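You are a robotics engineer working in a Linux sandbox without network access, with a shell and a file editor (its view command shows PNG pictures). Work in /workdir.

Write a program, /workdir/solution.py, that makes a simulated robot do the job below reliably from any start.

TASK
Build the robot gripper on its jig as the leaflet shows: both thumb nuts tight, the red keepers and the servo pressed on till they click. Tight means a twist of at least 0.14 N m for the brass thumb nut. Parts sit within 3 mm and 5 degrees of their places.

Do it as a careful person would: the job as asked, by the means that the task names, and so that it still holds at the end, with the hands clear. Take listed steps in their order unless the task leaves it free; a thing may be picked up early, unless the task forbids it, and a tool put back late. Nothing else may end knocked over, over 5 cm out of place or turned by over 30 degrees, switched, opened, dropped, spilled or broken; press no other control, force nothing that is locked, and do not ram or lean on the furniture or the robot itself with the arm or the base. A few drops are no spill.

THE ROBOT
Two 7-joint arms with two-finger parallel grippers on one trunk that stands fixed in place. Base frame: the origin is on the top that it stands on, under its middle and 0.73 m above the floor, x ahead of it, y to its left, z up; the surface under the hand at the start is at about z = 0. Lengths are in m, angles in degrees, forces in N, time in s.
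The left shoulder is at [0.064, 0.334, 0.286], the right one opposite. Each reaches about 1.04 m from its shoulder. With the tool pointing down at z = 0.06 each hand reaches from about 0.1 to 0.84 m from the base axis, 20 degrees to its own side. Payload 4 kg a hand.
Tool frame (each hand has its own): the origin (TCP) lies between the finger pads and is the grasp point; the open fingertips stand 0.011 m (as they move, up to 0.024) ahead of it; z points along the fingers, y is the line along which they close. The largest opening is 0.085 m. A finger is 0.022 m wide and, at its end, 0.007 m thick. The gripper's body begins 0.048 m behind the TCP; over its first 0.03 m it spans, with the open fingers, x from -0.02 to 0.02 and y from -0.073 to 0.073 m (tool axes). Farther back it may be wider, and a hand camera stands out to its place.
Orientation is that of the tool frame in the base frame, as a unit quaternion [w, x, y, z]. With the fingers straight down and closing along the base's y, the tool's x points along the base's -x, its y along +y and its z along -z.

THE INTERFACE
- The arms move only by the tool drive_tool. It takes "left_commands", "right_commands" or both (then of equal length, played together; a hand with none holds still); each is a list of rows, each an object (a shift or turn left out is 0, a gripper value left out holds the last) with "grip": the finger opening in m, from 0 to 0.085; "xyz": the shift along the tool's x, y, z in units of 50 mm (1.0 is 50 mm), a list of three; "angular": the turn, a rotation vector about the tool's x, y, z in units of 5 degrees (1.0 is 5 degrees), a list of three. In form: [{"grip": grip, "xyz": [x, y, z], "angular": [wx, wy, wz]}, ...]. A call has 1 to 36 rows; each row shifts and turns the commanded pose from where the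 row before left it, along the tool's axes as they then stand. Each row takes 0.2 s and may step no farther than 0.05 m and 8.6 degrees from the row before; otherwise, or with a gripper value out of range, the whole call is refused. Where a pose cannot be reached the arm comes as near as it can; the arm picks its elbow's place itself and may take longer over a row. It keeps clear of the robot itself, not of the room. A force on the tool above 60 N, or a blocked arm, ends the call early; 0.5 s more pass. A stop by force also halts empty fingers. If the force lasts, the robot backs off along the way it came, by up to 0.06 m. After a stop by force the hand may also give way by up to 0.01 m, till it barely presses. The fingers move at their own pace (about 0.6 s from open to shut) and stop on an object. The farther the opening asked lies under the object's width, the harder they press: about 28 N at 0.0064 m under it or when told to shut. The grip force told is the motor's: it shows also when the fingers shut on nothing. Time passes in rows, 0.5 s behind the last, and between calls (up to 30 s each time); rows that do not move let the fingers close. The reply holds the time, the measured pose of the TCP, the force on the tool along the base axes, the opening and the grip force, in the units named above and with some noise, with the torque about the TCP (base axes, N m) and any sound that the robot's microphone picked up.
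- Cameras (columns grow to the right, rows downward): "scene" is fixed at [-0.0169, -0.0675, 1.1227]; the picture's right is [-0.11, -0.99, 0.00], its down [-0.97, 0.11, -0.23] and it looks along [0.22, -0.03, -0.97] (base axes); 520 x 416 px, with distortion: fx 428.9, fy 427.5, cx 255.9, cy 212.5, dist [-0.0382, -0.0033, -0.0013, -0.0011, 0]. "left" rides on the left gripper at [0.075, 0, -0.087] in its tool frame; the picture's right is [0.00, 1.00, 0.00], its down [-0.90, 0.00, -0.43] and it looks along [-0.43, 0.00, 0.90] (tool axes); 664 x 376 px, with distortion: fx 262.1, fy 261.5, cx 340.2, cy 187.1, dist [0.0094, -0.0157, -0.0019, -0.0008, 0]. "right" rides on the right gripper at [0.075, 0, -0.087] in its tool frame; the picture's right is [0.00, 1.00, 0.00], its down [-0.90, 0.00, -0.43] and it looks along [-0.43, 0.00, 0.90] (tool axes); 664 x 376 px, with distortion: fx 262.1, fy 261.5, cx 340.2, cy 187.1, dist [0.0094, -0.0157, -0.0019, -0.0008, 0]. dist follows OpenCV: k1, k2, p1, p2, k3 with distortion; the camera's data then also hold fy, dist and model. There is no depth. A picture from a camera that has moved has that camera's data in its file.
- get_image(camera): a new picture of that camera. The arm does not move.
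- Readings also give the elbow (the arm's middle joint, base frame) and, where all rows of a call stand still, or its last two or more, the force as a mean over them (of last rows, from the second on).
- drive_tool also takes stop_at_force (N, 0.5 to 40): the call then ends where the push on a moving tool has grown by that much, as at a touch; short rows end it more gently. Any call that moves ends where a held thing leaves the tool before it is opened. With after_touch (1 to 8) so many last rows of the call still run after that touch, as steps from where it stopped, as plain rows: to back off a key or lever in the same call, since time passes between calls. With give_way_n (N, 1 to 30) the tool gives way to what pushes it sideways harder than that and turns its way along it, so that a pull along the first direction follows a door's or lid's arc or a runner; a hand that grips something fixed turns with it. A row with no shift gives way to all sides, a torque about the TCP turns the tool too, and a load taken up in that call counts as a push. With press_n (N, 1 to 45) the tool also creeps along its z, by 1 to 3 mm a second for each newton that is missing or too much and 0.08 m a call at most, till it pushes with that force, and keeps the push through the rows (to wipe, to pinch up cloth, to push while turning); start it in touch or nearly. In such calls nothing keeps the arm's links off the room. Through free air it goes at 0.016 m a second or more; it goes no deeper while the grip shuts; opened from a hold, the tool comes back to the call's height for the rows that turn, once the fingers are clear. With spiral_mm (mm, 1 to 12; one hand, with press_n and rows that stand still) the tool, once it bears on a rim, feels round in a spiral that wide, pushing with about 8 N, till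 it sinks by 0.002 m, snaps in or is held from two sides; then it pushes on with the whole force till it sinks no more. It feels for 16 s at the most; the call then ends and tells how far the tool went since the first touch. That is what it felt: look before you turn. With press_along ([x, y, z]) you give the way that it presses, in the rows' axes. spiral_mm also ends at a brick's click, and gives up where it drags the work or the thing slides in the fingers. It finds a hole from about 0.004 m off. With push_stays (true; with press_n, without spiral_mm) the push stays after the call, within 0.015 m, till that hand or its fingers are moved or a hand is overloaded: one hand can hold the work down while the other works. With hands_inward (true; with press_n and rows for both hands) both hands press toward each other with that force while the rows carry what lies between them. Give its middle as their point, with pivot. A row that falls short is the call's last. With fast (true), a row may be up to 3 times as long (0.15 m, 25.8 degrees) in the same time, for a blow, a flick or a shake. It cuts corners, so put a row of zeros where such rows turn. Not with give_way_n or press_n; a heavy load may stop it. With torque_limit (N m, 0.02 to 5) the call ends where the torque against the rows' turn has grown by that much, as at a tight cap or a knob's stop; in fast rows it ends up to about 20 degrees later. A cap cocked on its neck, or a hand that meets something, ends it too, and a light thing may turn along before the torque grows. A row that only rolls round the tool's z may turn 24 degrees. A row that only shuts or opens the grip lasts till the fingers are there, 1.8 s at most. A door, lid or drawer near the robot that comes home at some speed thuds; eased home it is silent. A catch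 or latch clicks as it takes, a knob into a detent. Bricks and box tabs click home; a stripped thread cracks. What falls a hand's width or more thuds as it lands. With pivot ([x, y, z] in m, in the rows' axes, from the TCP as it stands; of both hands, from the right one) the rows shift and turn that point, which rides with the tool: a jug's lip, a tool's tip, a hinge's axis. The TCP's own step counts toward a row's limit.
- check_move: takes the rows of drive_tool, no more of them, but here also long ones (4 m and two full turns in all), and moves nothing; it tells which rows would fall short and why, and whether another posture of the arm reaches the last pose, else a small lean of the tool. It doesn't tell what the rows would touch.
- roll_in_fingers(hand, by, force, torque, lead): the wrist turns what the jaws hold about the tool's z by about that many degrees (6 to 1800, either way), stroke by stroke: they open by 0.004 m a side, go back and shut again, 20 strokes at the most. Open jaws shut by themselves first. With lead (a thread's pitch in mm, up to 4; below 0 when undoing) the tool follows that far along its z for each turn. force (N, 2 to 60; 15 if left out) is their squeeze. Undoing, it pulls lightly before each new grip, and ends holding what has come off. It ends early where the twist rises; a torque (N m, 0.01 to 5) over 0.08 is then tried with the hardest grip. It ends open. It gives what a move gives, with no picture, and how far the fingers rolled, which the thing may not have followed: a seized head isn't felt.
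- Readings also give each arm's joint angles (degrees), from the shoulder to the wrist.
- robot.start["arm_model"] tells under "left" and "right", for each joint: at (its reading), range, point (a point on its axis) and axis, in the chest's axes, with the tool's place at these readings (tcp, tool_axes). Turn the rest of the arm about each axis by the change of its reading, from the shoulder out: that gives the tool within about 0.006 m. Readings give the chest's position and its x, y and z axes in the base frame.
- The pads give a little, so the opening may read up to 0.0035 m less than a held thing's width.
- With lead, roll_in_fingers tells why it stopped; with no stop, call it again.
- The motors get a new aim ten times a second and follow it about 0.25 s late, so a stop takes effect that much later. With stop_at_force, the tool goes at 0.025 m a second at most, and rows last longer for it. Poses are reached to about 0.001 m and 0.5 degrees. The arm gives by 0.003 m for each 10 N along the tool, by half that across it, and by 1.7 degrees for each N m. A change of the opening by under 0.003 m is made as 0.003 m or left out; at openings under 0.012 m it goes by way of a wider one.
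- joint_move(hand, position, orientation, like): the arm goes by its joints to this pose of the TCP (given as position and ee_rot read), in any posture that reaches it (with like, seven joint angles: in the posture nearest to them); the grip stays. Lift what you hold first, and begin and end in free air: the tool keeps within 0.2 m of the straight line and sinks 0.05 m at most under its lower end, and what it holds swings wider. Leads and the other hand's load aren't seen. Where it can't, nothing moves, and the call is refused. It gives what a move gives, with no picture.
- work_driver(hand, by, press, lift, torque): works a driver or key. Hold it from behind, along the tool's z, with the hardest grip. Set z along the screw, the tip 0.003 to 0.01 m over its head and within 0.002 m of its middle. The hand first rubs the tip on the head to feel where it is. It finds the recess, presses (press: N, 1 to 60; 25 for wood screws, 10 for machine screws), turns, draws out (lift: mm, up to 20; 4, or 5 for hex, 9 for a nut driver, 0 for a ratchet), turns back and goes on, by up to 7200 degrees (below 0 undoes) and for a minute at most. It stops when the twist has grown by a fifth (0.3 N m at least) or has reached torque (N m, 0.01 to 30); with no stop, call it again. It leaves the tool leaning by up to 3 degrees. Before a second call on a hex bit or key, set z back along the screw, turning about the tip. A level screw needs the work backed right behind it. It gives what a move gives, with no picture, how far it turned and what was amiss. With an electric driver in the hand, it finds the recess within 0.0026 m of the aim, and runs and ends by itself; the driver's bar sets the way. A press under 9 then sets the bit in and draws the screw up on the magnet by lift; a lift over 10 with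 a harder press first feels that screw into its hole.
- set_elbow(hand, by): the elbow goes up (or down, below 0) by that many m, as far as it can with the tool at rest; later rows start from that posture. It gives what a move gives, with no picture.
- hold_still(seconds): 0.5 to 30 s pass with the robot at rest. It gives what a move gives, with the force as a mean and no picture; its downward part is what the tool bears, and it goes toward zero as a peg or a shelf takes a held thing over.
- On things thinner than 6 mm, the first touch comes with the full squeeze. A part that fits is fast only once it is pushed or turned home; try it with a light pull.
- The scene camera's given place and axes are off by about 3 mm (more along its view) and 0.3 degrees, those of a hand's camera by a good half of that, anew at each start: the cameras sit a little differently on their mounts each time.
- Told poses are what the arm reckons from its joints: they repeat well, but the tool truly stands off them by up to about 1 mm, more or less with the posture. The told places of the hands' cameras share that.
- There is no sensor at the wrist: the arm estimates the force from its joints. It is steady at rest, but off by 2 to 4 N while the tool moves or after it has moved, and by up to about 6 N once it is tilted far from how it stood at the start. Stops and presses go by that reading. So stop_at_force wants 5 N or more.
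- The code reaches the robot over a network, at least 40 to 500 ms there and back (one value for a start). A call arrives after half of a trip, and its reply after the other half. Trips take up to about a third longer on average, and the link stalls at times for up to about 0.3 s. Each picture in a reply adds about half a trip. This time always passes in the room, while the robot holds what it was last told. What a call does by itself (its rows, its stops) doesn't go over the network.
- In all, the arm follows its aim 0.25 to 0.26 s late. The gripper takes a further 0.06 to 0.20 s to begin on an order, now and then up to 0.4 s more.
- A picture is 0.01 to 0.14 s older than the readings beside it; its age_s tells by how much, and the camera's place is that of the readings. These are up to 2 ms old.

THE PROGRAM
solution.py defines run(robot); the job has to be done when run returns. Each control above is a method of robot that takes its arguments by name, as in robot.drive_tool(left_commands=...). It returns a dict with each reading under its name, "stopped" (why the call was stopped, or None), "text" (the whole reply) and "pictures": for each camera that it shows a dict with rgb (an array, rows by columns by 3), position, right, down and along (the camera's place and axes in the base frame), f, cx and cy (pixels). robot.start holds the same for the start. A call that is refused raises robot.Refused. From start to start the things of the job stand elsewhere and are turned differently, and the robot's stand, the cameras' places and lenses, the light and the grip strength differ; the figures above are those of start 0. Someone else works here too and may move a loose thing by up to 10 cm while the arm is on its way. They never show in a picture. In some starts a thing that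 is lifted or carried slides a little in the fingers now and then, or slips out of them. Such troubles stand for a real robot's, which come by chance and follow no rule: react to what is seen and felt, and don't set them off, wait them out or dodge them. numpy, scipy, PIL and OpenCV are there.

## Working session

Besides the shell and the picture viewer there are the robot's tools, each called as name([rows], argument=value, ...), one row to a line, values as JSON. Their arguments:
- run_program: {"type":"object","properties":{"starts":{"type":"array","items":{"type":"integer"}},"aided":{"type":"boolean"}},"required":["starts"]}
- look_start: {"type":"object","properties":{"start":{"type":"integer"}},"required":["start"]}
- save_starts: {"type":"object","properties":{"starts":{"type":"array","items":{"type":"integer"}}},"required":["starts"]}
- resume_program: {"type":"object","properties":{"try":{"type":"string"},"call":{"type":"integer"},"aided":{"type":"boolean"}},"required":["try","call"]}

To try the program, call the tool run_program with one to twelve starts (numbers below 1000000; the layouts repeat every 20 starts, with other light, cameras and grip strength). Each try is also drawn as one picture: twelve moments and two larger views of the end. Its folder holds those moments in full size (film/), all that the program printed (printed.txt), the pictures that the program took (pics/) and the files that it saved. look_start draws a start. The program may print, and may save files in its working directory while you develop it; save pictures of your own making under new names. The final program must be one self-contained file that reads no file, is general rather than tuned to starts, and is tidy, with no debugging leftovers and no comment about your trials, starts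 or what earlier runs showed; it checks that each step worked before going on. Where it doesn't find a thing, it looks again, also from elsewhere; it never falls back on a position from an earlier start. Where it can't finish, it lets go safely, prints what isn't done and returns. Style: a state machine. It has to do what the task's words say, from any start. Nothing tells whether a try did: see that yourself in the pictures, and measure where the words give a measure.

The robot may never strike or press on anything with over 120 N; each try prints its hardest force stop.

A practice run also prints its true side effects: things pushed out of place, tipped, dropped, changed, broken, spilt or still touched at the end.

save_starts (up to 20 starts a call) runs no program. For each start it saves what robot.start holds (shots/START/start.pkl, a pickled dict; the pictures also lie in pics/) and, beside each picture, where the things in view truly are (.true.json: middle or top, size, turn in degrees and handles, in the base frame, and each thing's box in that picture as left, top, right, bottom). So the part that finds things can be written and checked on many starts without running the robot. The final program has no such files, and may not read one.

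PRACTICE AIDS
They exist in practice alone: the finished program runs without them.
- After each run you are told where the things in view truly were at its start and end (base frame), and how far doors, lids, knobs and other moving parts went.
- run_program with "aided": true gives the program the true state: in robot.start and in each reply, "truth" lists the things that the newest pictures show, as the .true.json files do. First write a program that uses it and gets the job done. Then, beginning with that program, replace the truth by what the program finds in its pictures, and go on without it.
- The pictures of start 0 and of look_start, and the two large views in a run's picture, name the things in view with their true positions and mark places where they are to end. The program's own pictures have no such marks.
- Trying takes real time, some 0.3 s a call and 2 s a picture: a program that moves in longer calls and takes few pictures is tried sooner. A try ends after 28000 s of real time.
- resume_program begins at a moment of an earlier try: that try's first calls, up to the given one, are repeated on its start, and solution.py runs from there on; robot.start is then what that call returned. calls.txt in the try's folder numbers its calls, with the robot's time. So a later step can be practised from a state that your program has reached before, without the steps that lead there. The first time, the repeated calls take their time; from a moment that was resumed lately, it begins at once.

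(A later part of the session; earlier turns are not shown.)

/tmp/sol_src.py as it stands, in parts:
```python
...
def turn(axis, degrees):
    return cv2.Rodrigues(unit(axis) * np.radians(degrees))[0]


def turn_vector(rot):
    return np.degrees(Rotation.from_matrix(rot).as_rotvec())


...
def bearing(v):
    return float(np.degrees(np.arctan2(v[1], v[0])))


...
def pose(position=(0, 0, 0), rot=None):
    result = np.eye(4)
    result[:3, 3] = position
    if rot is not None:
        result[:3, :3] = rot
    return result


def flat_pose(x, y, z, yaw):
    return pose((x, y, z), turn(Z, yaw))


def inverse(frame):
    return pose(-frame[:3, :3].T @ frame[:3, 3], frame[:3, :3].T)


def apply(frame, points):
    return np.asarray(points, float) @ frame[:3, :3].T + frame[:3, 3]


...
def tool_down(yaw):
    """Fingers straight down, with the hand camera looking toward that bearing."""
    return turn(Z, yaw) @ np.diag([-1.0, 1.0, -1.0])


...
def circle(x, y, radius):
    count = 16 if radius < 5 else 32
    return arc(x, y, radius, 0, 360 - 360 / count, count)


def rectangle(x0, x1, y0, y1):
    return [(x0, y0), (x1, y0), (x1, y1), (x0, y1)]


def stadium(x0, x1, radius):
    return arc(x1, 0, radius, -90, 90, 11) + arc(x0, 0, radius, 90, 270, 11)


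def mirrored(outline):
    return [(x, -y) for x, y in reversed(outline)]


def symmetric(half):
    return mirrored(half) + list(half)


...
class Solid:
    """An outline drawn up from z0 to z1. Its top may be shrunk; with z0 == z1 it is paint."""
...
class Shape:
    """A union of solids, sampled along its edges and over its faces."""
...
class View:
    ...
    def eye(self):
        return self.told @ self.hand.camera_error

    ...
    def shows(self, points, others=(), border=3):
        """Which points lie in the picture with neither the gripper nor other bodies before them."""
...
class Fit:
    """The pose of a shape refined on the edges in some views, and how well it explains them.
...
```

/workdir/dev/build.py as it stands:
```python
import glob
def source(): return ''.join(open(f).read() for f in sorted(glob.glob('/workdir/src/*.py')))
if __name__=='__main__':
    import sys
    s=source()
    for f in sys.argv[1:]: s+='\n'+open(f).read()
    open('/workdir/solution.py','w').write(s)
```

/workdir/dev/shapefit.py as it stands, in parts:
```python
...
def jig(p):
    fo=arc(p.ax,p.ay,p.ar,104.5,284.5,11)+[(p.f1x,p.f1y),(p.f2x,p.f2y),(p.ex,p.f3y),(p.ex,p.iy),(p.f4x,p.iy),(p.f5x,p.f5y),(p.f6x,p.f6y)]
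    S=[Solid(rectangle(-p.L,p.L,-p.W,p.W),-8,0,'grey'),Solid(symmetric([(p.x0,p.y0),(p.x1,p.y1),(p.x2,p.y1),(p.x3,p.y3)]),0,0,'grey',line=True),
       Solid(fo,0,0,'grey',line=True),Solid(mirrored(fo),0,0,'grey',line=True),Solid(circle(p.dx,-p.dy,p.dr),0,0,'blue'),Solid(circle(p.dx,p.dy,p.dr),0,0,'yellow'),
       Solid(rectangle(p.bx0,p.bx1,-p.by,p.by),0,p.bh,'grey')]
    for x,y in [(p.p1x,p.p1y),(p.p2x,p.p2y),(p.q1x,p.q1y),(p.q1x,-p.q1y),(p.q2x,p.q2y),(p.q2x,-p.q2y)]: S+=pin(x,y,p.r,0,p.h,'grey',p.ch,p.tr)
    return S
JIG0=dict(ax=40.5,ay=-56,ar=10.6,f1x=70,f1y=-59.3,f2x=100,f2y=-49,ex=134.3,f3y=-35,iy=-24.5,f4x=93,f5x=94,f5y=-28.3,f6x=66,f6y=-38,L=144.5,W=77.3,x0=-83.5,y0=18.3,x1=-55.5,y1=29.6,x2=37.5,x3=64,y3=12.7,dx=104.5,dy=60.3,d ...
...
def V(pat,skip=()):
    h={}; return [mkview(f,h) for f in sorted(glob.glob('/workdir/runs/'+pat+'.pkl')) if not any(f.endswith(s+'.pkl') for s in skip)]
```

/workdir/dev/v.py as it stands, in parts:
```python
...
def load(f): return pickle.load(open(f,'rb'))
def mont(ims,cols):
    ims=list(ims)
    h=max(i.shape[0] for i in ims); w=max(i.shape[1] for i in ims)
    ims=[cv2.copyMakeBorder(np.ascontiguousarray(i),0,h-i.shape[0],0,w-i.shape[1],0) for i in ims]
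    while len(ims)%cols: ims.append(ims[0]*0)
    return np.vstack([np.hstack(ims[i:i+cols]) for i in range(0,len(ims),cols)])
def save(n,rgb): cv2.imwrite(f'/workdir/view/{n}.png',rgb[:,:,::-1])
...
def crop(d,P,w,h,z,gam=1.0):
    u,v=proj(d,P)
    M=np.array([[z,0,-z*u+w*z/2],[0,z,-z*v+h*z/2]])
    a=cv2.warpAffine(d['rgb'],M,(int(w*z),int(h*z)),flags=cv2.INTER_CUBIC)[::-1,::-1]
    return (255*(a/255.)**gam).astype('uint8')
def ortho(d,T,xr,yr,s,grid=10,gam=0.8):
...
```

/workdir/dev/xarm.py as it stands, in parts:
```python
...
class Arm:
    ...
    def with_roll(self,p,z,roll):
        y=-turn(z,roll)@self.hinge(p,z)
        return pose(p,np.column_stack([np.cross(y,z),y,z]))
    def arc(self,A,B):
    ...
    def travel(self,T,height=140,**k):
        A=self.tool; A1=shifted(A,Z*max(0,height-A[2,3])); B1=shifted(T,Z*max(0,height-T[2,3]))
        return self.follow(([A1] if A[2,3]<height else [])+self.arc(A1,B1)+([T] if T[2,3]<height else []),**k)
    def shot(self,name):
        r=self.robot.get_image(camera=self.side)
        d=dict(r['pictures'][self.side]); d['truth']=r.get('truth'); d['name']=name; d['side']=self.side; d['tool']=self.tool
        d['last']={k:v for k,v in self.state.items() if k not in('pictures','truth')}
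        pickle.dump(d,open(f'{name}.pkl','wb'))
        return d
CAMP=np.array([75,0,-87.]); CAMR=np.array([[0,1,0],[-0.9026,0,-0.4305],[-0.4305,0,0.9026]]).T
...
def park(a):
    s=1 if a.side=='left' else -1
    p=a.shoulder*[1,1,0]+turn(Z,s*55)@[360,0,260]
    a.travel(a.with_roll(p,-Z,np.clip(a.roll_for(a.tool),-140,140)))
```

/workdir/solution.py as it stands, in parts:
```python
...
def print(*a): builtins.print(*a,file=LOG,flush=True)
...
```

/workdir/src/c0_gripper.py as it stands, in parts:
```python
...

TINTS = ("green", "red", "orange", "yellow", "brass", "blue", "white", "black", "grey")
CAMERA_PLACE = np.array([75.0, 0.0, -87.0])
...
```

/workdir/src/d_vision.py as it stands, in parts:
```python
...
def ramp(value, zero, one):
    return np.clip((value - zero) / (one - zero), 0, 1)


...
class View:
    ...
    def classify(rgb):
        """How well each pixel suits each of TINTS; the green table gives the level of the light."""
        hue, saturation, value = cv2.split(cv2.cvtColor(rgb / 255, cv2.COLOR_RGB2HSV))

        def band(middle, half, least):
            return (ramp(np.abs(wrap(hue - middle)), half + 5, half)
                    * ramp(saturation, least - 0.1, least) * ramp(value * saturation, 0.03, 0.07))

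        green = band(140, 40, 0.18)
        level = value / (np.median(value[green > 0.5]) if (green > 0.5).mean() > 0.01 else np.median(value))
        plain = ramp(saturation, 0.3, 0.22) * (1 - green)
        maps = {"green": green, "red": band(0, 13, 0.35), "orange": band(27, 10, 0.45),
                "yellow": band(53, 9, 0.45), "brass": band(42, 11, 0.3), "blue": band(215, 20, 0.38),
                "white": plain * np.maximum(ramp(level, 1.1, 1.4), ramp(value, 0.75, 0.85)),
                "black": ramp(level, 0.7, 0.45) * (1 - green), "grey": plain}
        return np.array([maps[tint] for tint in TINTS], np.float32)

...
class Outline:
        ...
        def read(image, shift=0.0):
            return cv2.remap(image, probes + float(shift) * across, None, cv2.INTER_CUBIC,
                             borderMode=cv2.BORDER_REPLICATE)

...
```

View /workdir/view/a.png

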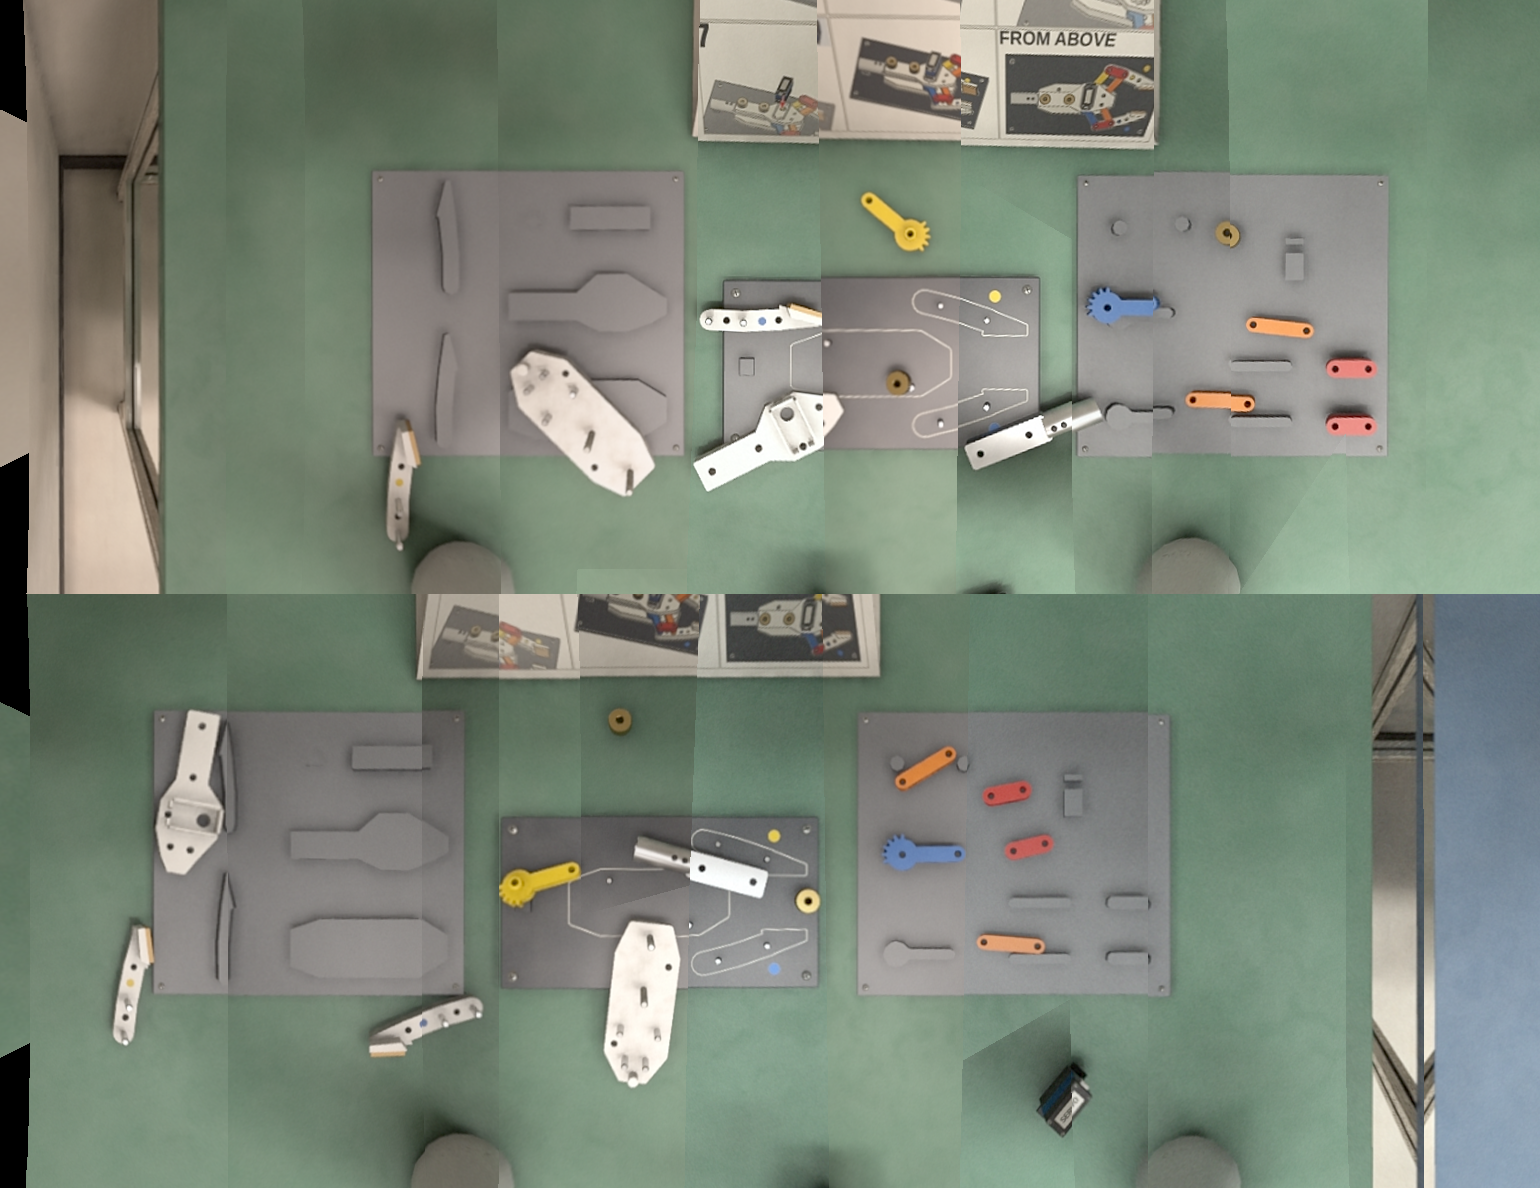

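```bash
cd /workdir && cat > /tmp/a.py <<'E'
import sys; sys.path.insert(0,'/workdir/dev')
from shapefit import *
J=dict(JIG0,W=77.25,ax=39.95,ay=-55.58,ar=10.68,f1x=71,f1y=-58.8,f2x=97.9,f2y=-49.6,ex=134.03)
S=Shape(jig(NS(**J)),1,2.)
TR=Shape([Solid(rectangle(-141,141,-129,129),-4,0,'grey')],1,3.)
for st in range(8):
    vs=V(f'006_start{st}/*')
    cand=[(x,y) for x in (270,320) for y in (-50,0,50,100,150,200)]
    near=lambda p,n=3:sorted(vs,key=lambda v:-v.shows(apply(p,S.face_points[:100])).mean()+np.linalg.norm(v.eye[:2,3]-p[:2,3])/1000)[:n]
    f=max((Fit(S,flat_pose(x,y,8,-90),near(flat_pose(x,y,8,-90),1),reaches=(5,3),most=300) for x,y in cand),key=lambda f:f.score)
    f=Fit(S,f.pose,near(f.pose,5),reaches=(5,3,3))
    out=[np.round(f.pose[:3,3],1),round(bearing(f.pose[:3,0]),1),round(f.edges,2)]
    for s in (-1,1):
        g=f.pose@pose((s*320,45,-4)); t=Fit(TR,g,near(g,4),slack=(20,20,.1,.01,.01,5)); r=inverse(f.pose)@t.pose
        out+=[np.round(r[:3,3],1),round(bearing(r[:3,0]),1),round(t.edges,2)]
    print(st,*out)
E
python3 /tmp/a.py
cat > /tmp/b.py <<'E'
import sys; sys.path.insert(0,'/workdir/dev')
from shapefit import *
from v import ortho
def en(a):
    g=a.astype('float32'); return np.clip((g-cv2.GaussianBlur(g,(0,0),25))*3+128,0,255).astype('uint8')
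T=flat_pose(320,150,12,-90)
a=ortho(load('/workdir/runs/006_start6/left2.pkl'),T,(-470,-170),(-90,180),2.7,20)
b=ortho(load('/workdir/runs/006_start6/right1.pkl'),T,(170,470),(-90,180),2.7,20)
save('a',mont([en(a),en(b)],2))
E
python3 /tmp/b.py
```

```text
0 [320.1 -51.3   6.8] -90.2 0.53 [-320.7   44.3   -4. ] 0.4 0.55 [320.6  44.5  -3.9] 0.1 0.51
1 [270.1  -0.5   5. ] -90.2 0.58 [-320.5   43.4   -4. ] 0.4 0.39 [320.6  46.4  -3.9] -0.0 0.67
2 [321.9  -1.4   5.7] -89.4 0.36 [-322.9   47.8   -3.9] -0.3 0.38 [317.5  43.6  -4. ] -0.6 0.37
3 [270.9 -50.6   5.2] -90.3 0.52 [-320.9   44.6   -4. ] 0.3 0.53 [320.4  46.7  -4. ] 0.1 0.51
4 [319.6  50.7   6. ] -89.6 0.42 [-318.4   45.6   -4. ] -0.5 0.44 [318.7  42.8  -4. ] -0.4 0.4
5 [318.5  49.9   8.7] -89.6 0.35 [-318.5   48.2   -4.1] -0.7 0.43 [321.7  42.   -4. ] -0.3 0.43
6 [320.1 149.7   6.6] -90.2 0.53 [-320.1   42.9   -4.1] 0.3 0.57 [319.6  45.4  -4. ] 0.5 0.52
7 [319.7  -0.4   8.6] -89.8 0.5 [-319.    46.1   -3.9] 0.1 0.58 [318.5  45.   -4.1] 0.0 0.47
```

View /workdir/view/a.png

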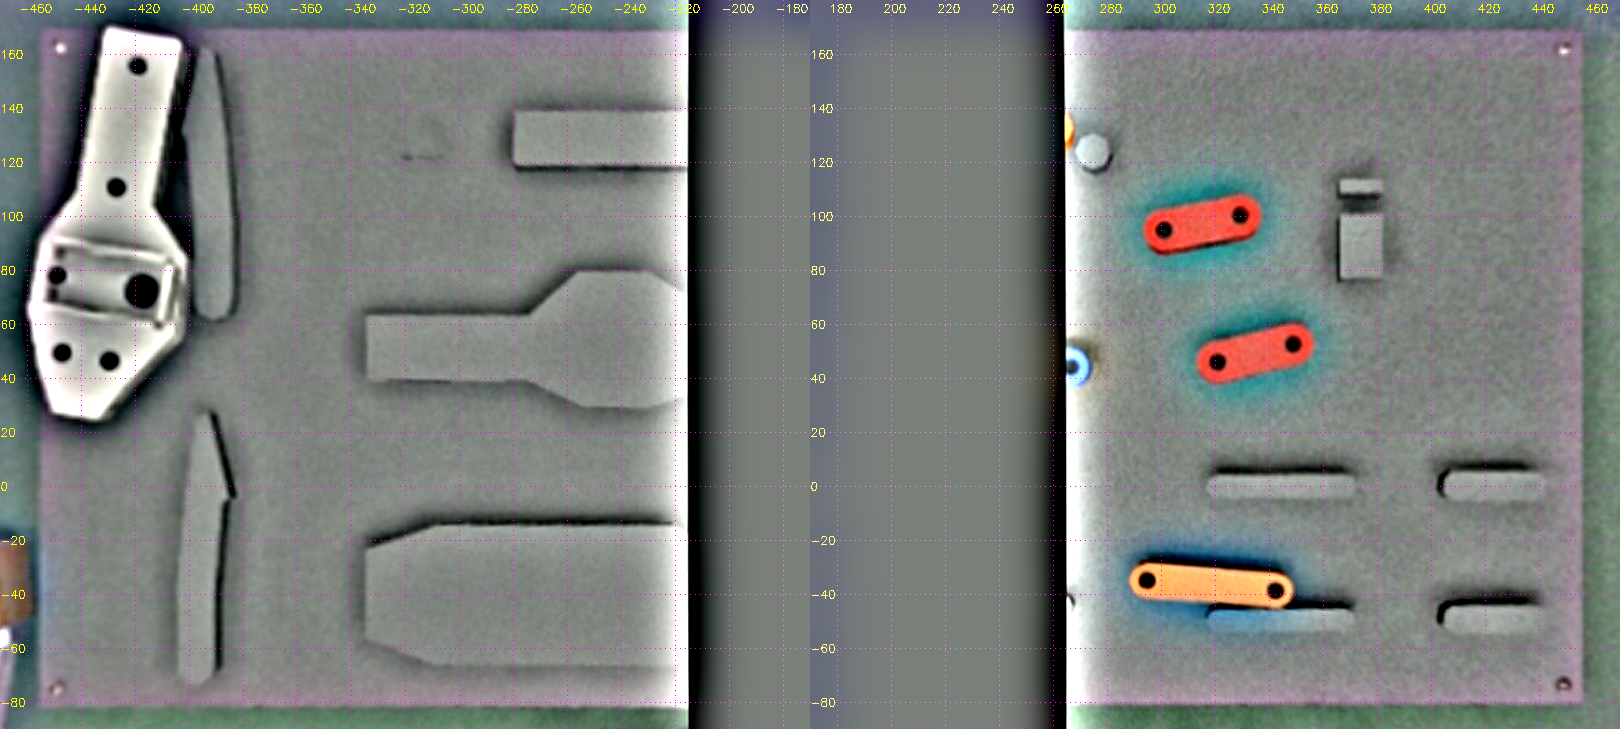

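```bash
cd /workdir && cat > /tmp/b.py <<'E'
import sys; sys.path.insert(0,'/workdir/dev')
from v import *
ims=[crop(load(f'/workdir/runs/005_start0/{n}.pkl'),p,90,90,4,.5) for n,p in [('nut_o-60',(.315,-.08,.015)),('nut_o0',(.315,-.08,.015)),('nut_o60',(.315,-.08,.015))]]
ims.append(crop(load('/workdir/runs/005_start0/ygear_o-60.pkl'),(.315,-.08,.015),45,45,8,.5))
save('a',mont(ims,4))
E
python3 /tmp/b.py
```

```text
(no output)
```

View /workdir/view/a.png

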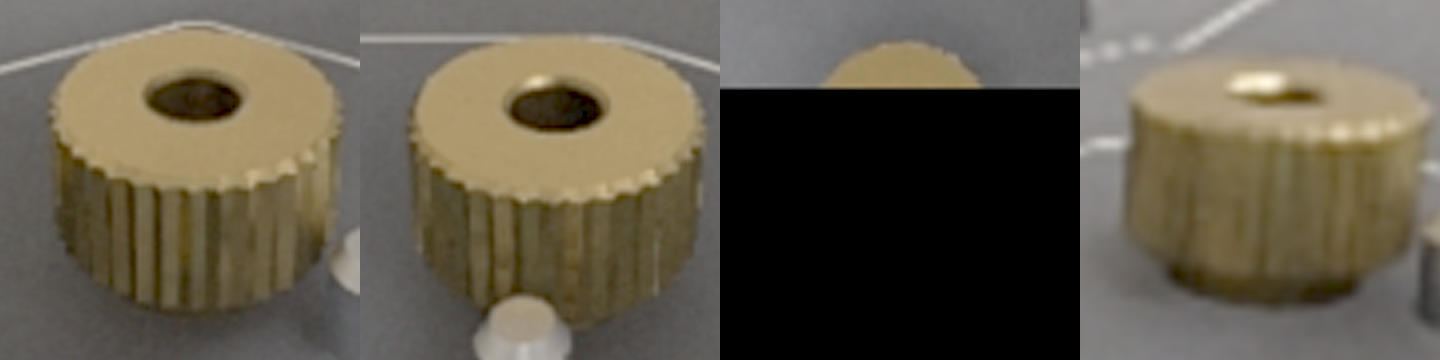

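```bash
cd /workdir
cat > src/c1_parts.py <<'E'


# ---------------------------------------------------------------- the kit
# The jig's frame lies in the middle of its top, with x toward the fingers and y toward the yellow dot.

PIN, BORE = 2.95, 3.25
CRANK, CRANK_YAW = 48.0, 55.0
PIN_SPAN, FINGER_YAW = 28.86, 14.04
PALM_X, FINGER_X, FINGER_Y = -10.0, 39.53, 55.32
STUDS = ((-60, 0), (-14, 0))
PALM_HOLES = ((-36, 19), (38, -20))
FINGER_HOLES = ((14.43, 0), (60.05, 2.35))


def bores(places, radius=BORE):
    return [circle(x, y, radius) for x, y in places]


def pins(places, z0, z1, chamfer):
    return [solid for x, y in places for solid in (
        Solid(circle(x, y, PIN), z0, z1 - chamfer, "grey"),
        Solid(circle(x, y, PIN), z1 - chamfer, z1, "grey", shrink=0.68))]


def sided(outline, side):
    """An outline of the blue side (-1), mirrored for the yellow side (+1)."""
    return mirrored(outline) if side > 0 else list(outline)


def finger_seat(side):
    return flat_pose(FINGER_X, side * FINGER_Y, 0, -side * FINGER_YAW)


def jig_solids():
    finger_line = arc(39.8, -55.4, 10.65, 104.5, 284.5, 11) + [
        (70.8, -58.6), (97.6, -49.4), (133.6, -34.6), (133.6, -24.5), (92.7, -24.5), (93.2, -28.4), (65.4, -38.1)]
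    palm_line = symmetric([(-83.65, 19.15), (-54.5, 29.65), (36.6, 29.65), (63.5, 12.9)])
    solids = [Solid(rectangle(-144, 144, -77, 77), -8, 0, "grey"), Solid(palm_line, 0, 0, "grey", line=True),
              Solid(rectangle(-132.2, -116.5, -7.7, 7.7), 0, 5.2, "grey")]
    places = [(x + PALM_X, y) for x, y in PALM_HOLES]
    for side, tint in ((-1, "blue"), (1, "yellow")):
        solids += [Solid(sided(finger_line, side), 0, 0, "grey", line=True),
                   Solid(circle(104.05, side * 60.2, 5.3), 0, 0, tint)]
        places += [apply(finger_seat(side), (x, y, 0))[:2] for x, y in sided(FINGER_HOLES, side)]
    return solids + pins(places, 0, 7.9, 2.6)


def tray_solids():
    """The two trays that are screwed down beside the jig, with a raised rest for each part."""
    def at(x, y, outline):
        return np.add(outline, (x, y))

    gear = arc(0, 0, 11.5, 23, 337, 15) + arc(48, 0, 4.5, -90, 90, 5)
    rests = [at(-265, -40, symmetric([(-70, 16.5), (-44, 26), (45, 26), (70, 11)])),
             [(-335, 40), (-274, 40), (-254, 30), (-229, 30), (-195, 45), (-195, 59), (-229, 81), (-255, 81),
              (-274, 64), (-335, 64)],
             rectangle(-280, -208, 118, 138),
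             [(-404, -73), (-390, -73), (-388, -6), (-383, -4), (-391, 28), (-395, 28), (-402, -5)],
             [(-397, 62), (-383, 62), (-385, 130), (-392, 163), (-396, 163), (-404, 131), (-399, 129)],
             at(216, 45, gear), at(216, -45, gear), circle(215, 125, 7), circle(275, 125, 7),
             rectangle(367, 383, 77, 101), rectangle(367, 383, 108, 113),
             at(345, 0, stadium(-24, 24, 4.2)), at(345, -50, stadium(-24, 24, 4.2)),
             at(425, 0, stadium(-14.5, 14.5, 5.5)), at(425, -50, stadium(-14.5, 14.5, 5.5))]
    return ([Solid(rectangle(x - 140, x + 140, -83, 173), -8, -4, "grey") for x in (-320, 320)]
            + [Solid(rest, -4, 4, "grey") for rest in rests])


def leaflet_solids():
    """A board on a stand; its frame lies in the middle of its front edge, with x toward its back."""
    return [Solid([(0, 0), (193, 0), (193, 265)], -210, 210, "white", frame=pose(rot=turn(X, 90)))]


def palm_solids():
    plate = symmetric([(-72, 18), (-44, 28), (46, 28), (72, 12)])
    return ([Solid(plate, 0, 12, "white", bores(PALM_HOLES)), Solid(circle(65.5, 0, 4.55), 12, 21.4, "white")]
            + pins(STUDS, 12, 42, 1.6) + pins(((22, 16), (22, -16), (50, 9), (50, -9)), 12, 26.5, 2))


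def finger_solids(side, tint):
    def along_pad(outline):
        return sided([turn(Z, -FINGER_YAW)[:2, :2] @ point for point in outline], side)

    body = arc(0, 0, 9.05, 90, 270, 11) + [(29.5, -9.05), (59.3, -6.5), (95.55, -1.2), (97.4, 6.15),
                                           (60.25, 15.45), (60.45, 11.9), (28.2, 9.05)]
    return [Solid(sided(body, side), 0, 12, "white", bores(sided(FINGER_HOLES, side))),
            Solid(sided(circle(45.7, 0.8, 3.55), side), 12, 12, tint),
            Solid(along_pad(rectangle(62.15, 93, 23.4, 29.6)), 12, 24, "white"),
            Solid(along_pad(rectangle(62.7, 92, 29.6, 33.6)), 1, 23, "orange"),
            *pins(((0, 0), (PIN_SPAN, 0)), 12, 29.2, 1.4)]


def gear_solids(teeth, first, tint, hub):
    def polar(radius, degrees):
        return arc(0, 0, radius, degrees, degrees, 1)

    last = first + 22.5 * (teeth - 1)
    outline = arc(CRANK, 0, 6.5, -90, 90, 11) + arc(0, 0, 13.5, 28.8, first - 7.5, 14)[:-1]
    for middle in np.linspace(first, last, teeth):
        outline += (polar(13.5, middle - 7.5) + polar(17.8, middle - 2.2)
                    + polar(17.8, middle + 2.2) + polar(13.5, middle + 7.5))
    outline += arc(0, 0, 13.5, last + 7.5, 331.2, 14)[1:]
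    solids = [Solid(outline, 0, 9, tint, bores(((0, 0), (CRANK, 0))))]
    return solids + [Solid(circle(0, 0, 5), 9, 16, tint, bores([(0, 0)]))] * hub


def bar_solids(span, radius, tint):
    return [Solid(stadium(-span / 2, span / 2, radius), 0, 9, tint, bores(((-span / 2, 0), (span / 2, 0))))]


def stub_solids():
    corners = ((-5.5, 9.5, 0), (-75.3, 9.5, 90), (-75.3, -9.5, 180), (-5.5, -9.5, 270))
    bar = [point for x, y, first in corners for point in arc(x, y, 2.5, first, first + 90, 4)]
    return [Solid(bar, 0, 9.8, "metal", bores(STUDS, 3.35)),
            Solid(circle(0, 0, 11), -125, -75, "metal", frame=pose((0, 0, 4.9), turn(Y, 90))),
            Solid(circle(-83, 0, 2.8), 15.4, 16.25, "black"), Solid(circle(-92, 0, 2.8), 15.4, 16.25, "black")]


def cover_solids():
    plate = [(-72, -14), (-10, -14), (10, -24), (36, -24), (72, -8), (72, 8), (36, 30.8), (10, 30.8),
             (-10, 14), (-72, 14)]
    holes = bores(STUDS + ((22, -16), (50, 9), (50, -9)), 3.45) + [circle(22, 16, 6.3)]
    pocket = ((9.05, 11.8, -14.5, 26.5), (32.2, 34.95, -14.5, 26.5), (11.8, 32.2, 26.5, 29.25),
              (11.8, 17.2, -17.25, -14.5), (26.8, 32.2, -17.25, -14.5))
    return [Solid(plate, 0, 10, "white", holes)] + [Solid(rectangle(*wall), 10, 16.4, "white") for wall in pocket]


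def nut_solids():
    return [Solid(circle(0, 0, 10.1), 3.2, 14, "brass", bores([(0, 0)], 3.6)),
            Solid(circle(0, 0, 7), 0, 3.2, "brass", bores([(0, 0)], 3.6))]


def servo_solids():
    body = rectangle(-20, 20, -10, 10)
    return [Solid(body, 0, 17, "black"), Solid(body, 17, 28, "blue"), Solid(body, 28, 36, "black"),
            Solid(rectangle(-13.35, 13.35, -5.9, 5.9), 36, 36, "white"),
            Solid(rectangle(-26.5, 26.5, -9, 9), 7.8, 10.2, "black"),
            Solid(circle(10, 0, 2.65), -3.4, 0, "brass"), Solid(rectangle(-23.1, -20, -4, 4), 28, 33, "metal")]
E
sed -i 's/"black", "grey")/"black", "grey", "metal")/' src/c0_gripper.py
python3 - <<'E'
import re
p='/workdir/src/d_vision.py'; s=open(p).read()
s=s.replace('''"black": ramp(level, 0.7, 0.45) * (1 - green), "grey": plain}''','''"black": ramp(level, 0.7, 0.45) * (1 - green), "grey": plain, "metal": plain * ramp(level, 0.5, 1.1)}''')
open(p,'w').write(s)
E
cat > /tmp/x.py <<'E'
def run(robot):
    import sys
    out=sys.stdout; sys.stdout=open('log.txt','w')
    st=dict(robot.start); L,R=Arm(robot,'left',st),Arm(robot,'right',st)
    for a,s in ((L,1),(R,-1)):
        for i,(yaw,y) in enumerate([(90,-80),(90,170),(90,420),(-90,670),(-90,420),(-90,170)]):
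            Rm=tool_down(s*yaw); a.travel(pose(np.array([340,s*y,320.])-Rm@CAMP,Rm),height=200); a.shot(f'{a.side}{i}')
        park(a)
    def chk(a,T):
        D=inverse(a.tool)@T
        r=robot.check_move(**{a.side+'_commands':[{'xyz':(D[:3,3]/50).tolist(),'angular':(turn_vector(D[:3,:3])/5).tolist()}]})
        print('CHK',np.round(T[:3,3]),{k:v for k,v in r.items() if k not in('truth','pictures')})
    for p,t in [((300,-200,30),0),((44,-146,30),0),((44,-146,30),20),((147,-455,20),0),((900,300,20),0)]:
        z=turn(np.cross(Z,np.array(p)-R.shoulder),t)@-Z
        chk(R,R.with_roll(np.array(p,float),z,60))
    sys.stdout.flush(); sys.stdout=out
E
python3 dev/build.py dev/xarm.py /tmp/x.py && python3 -c "import solution"
```

```text
(no output)
```

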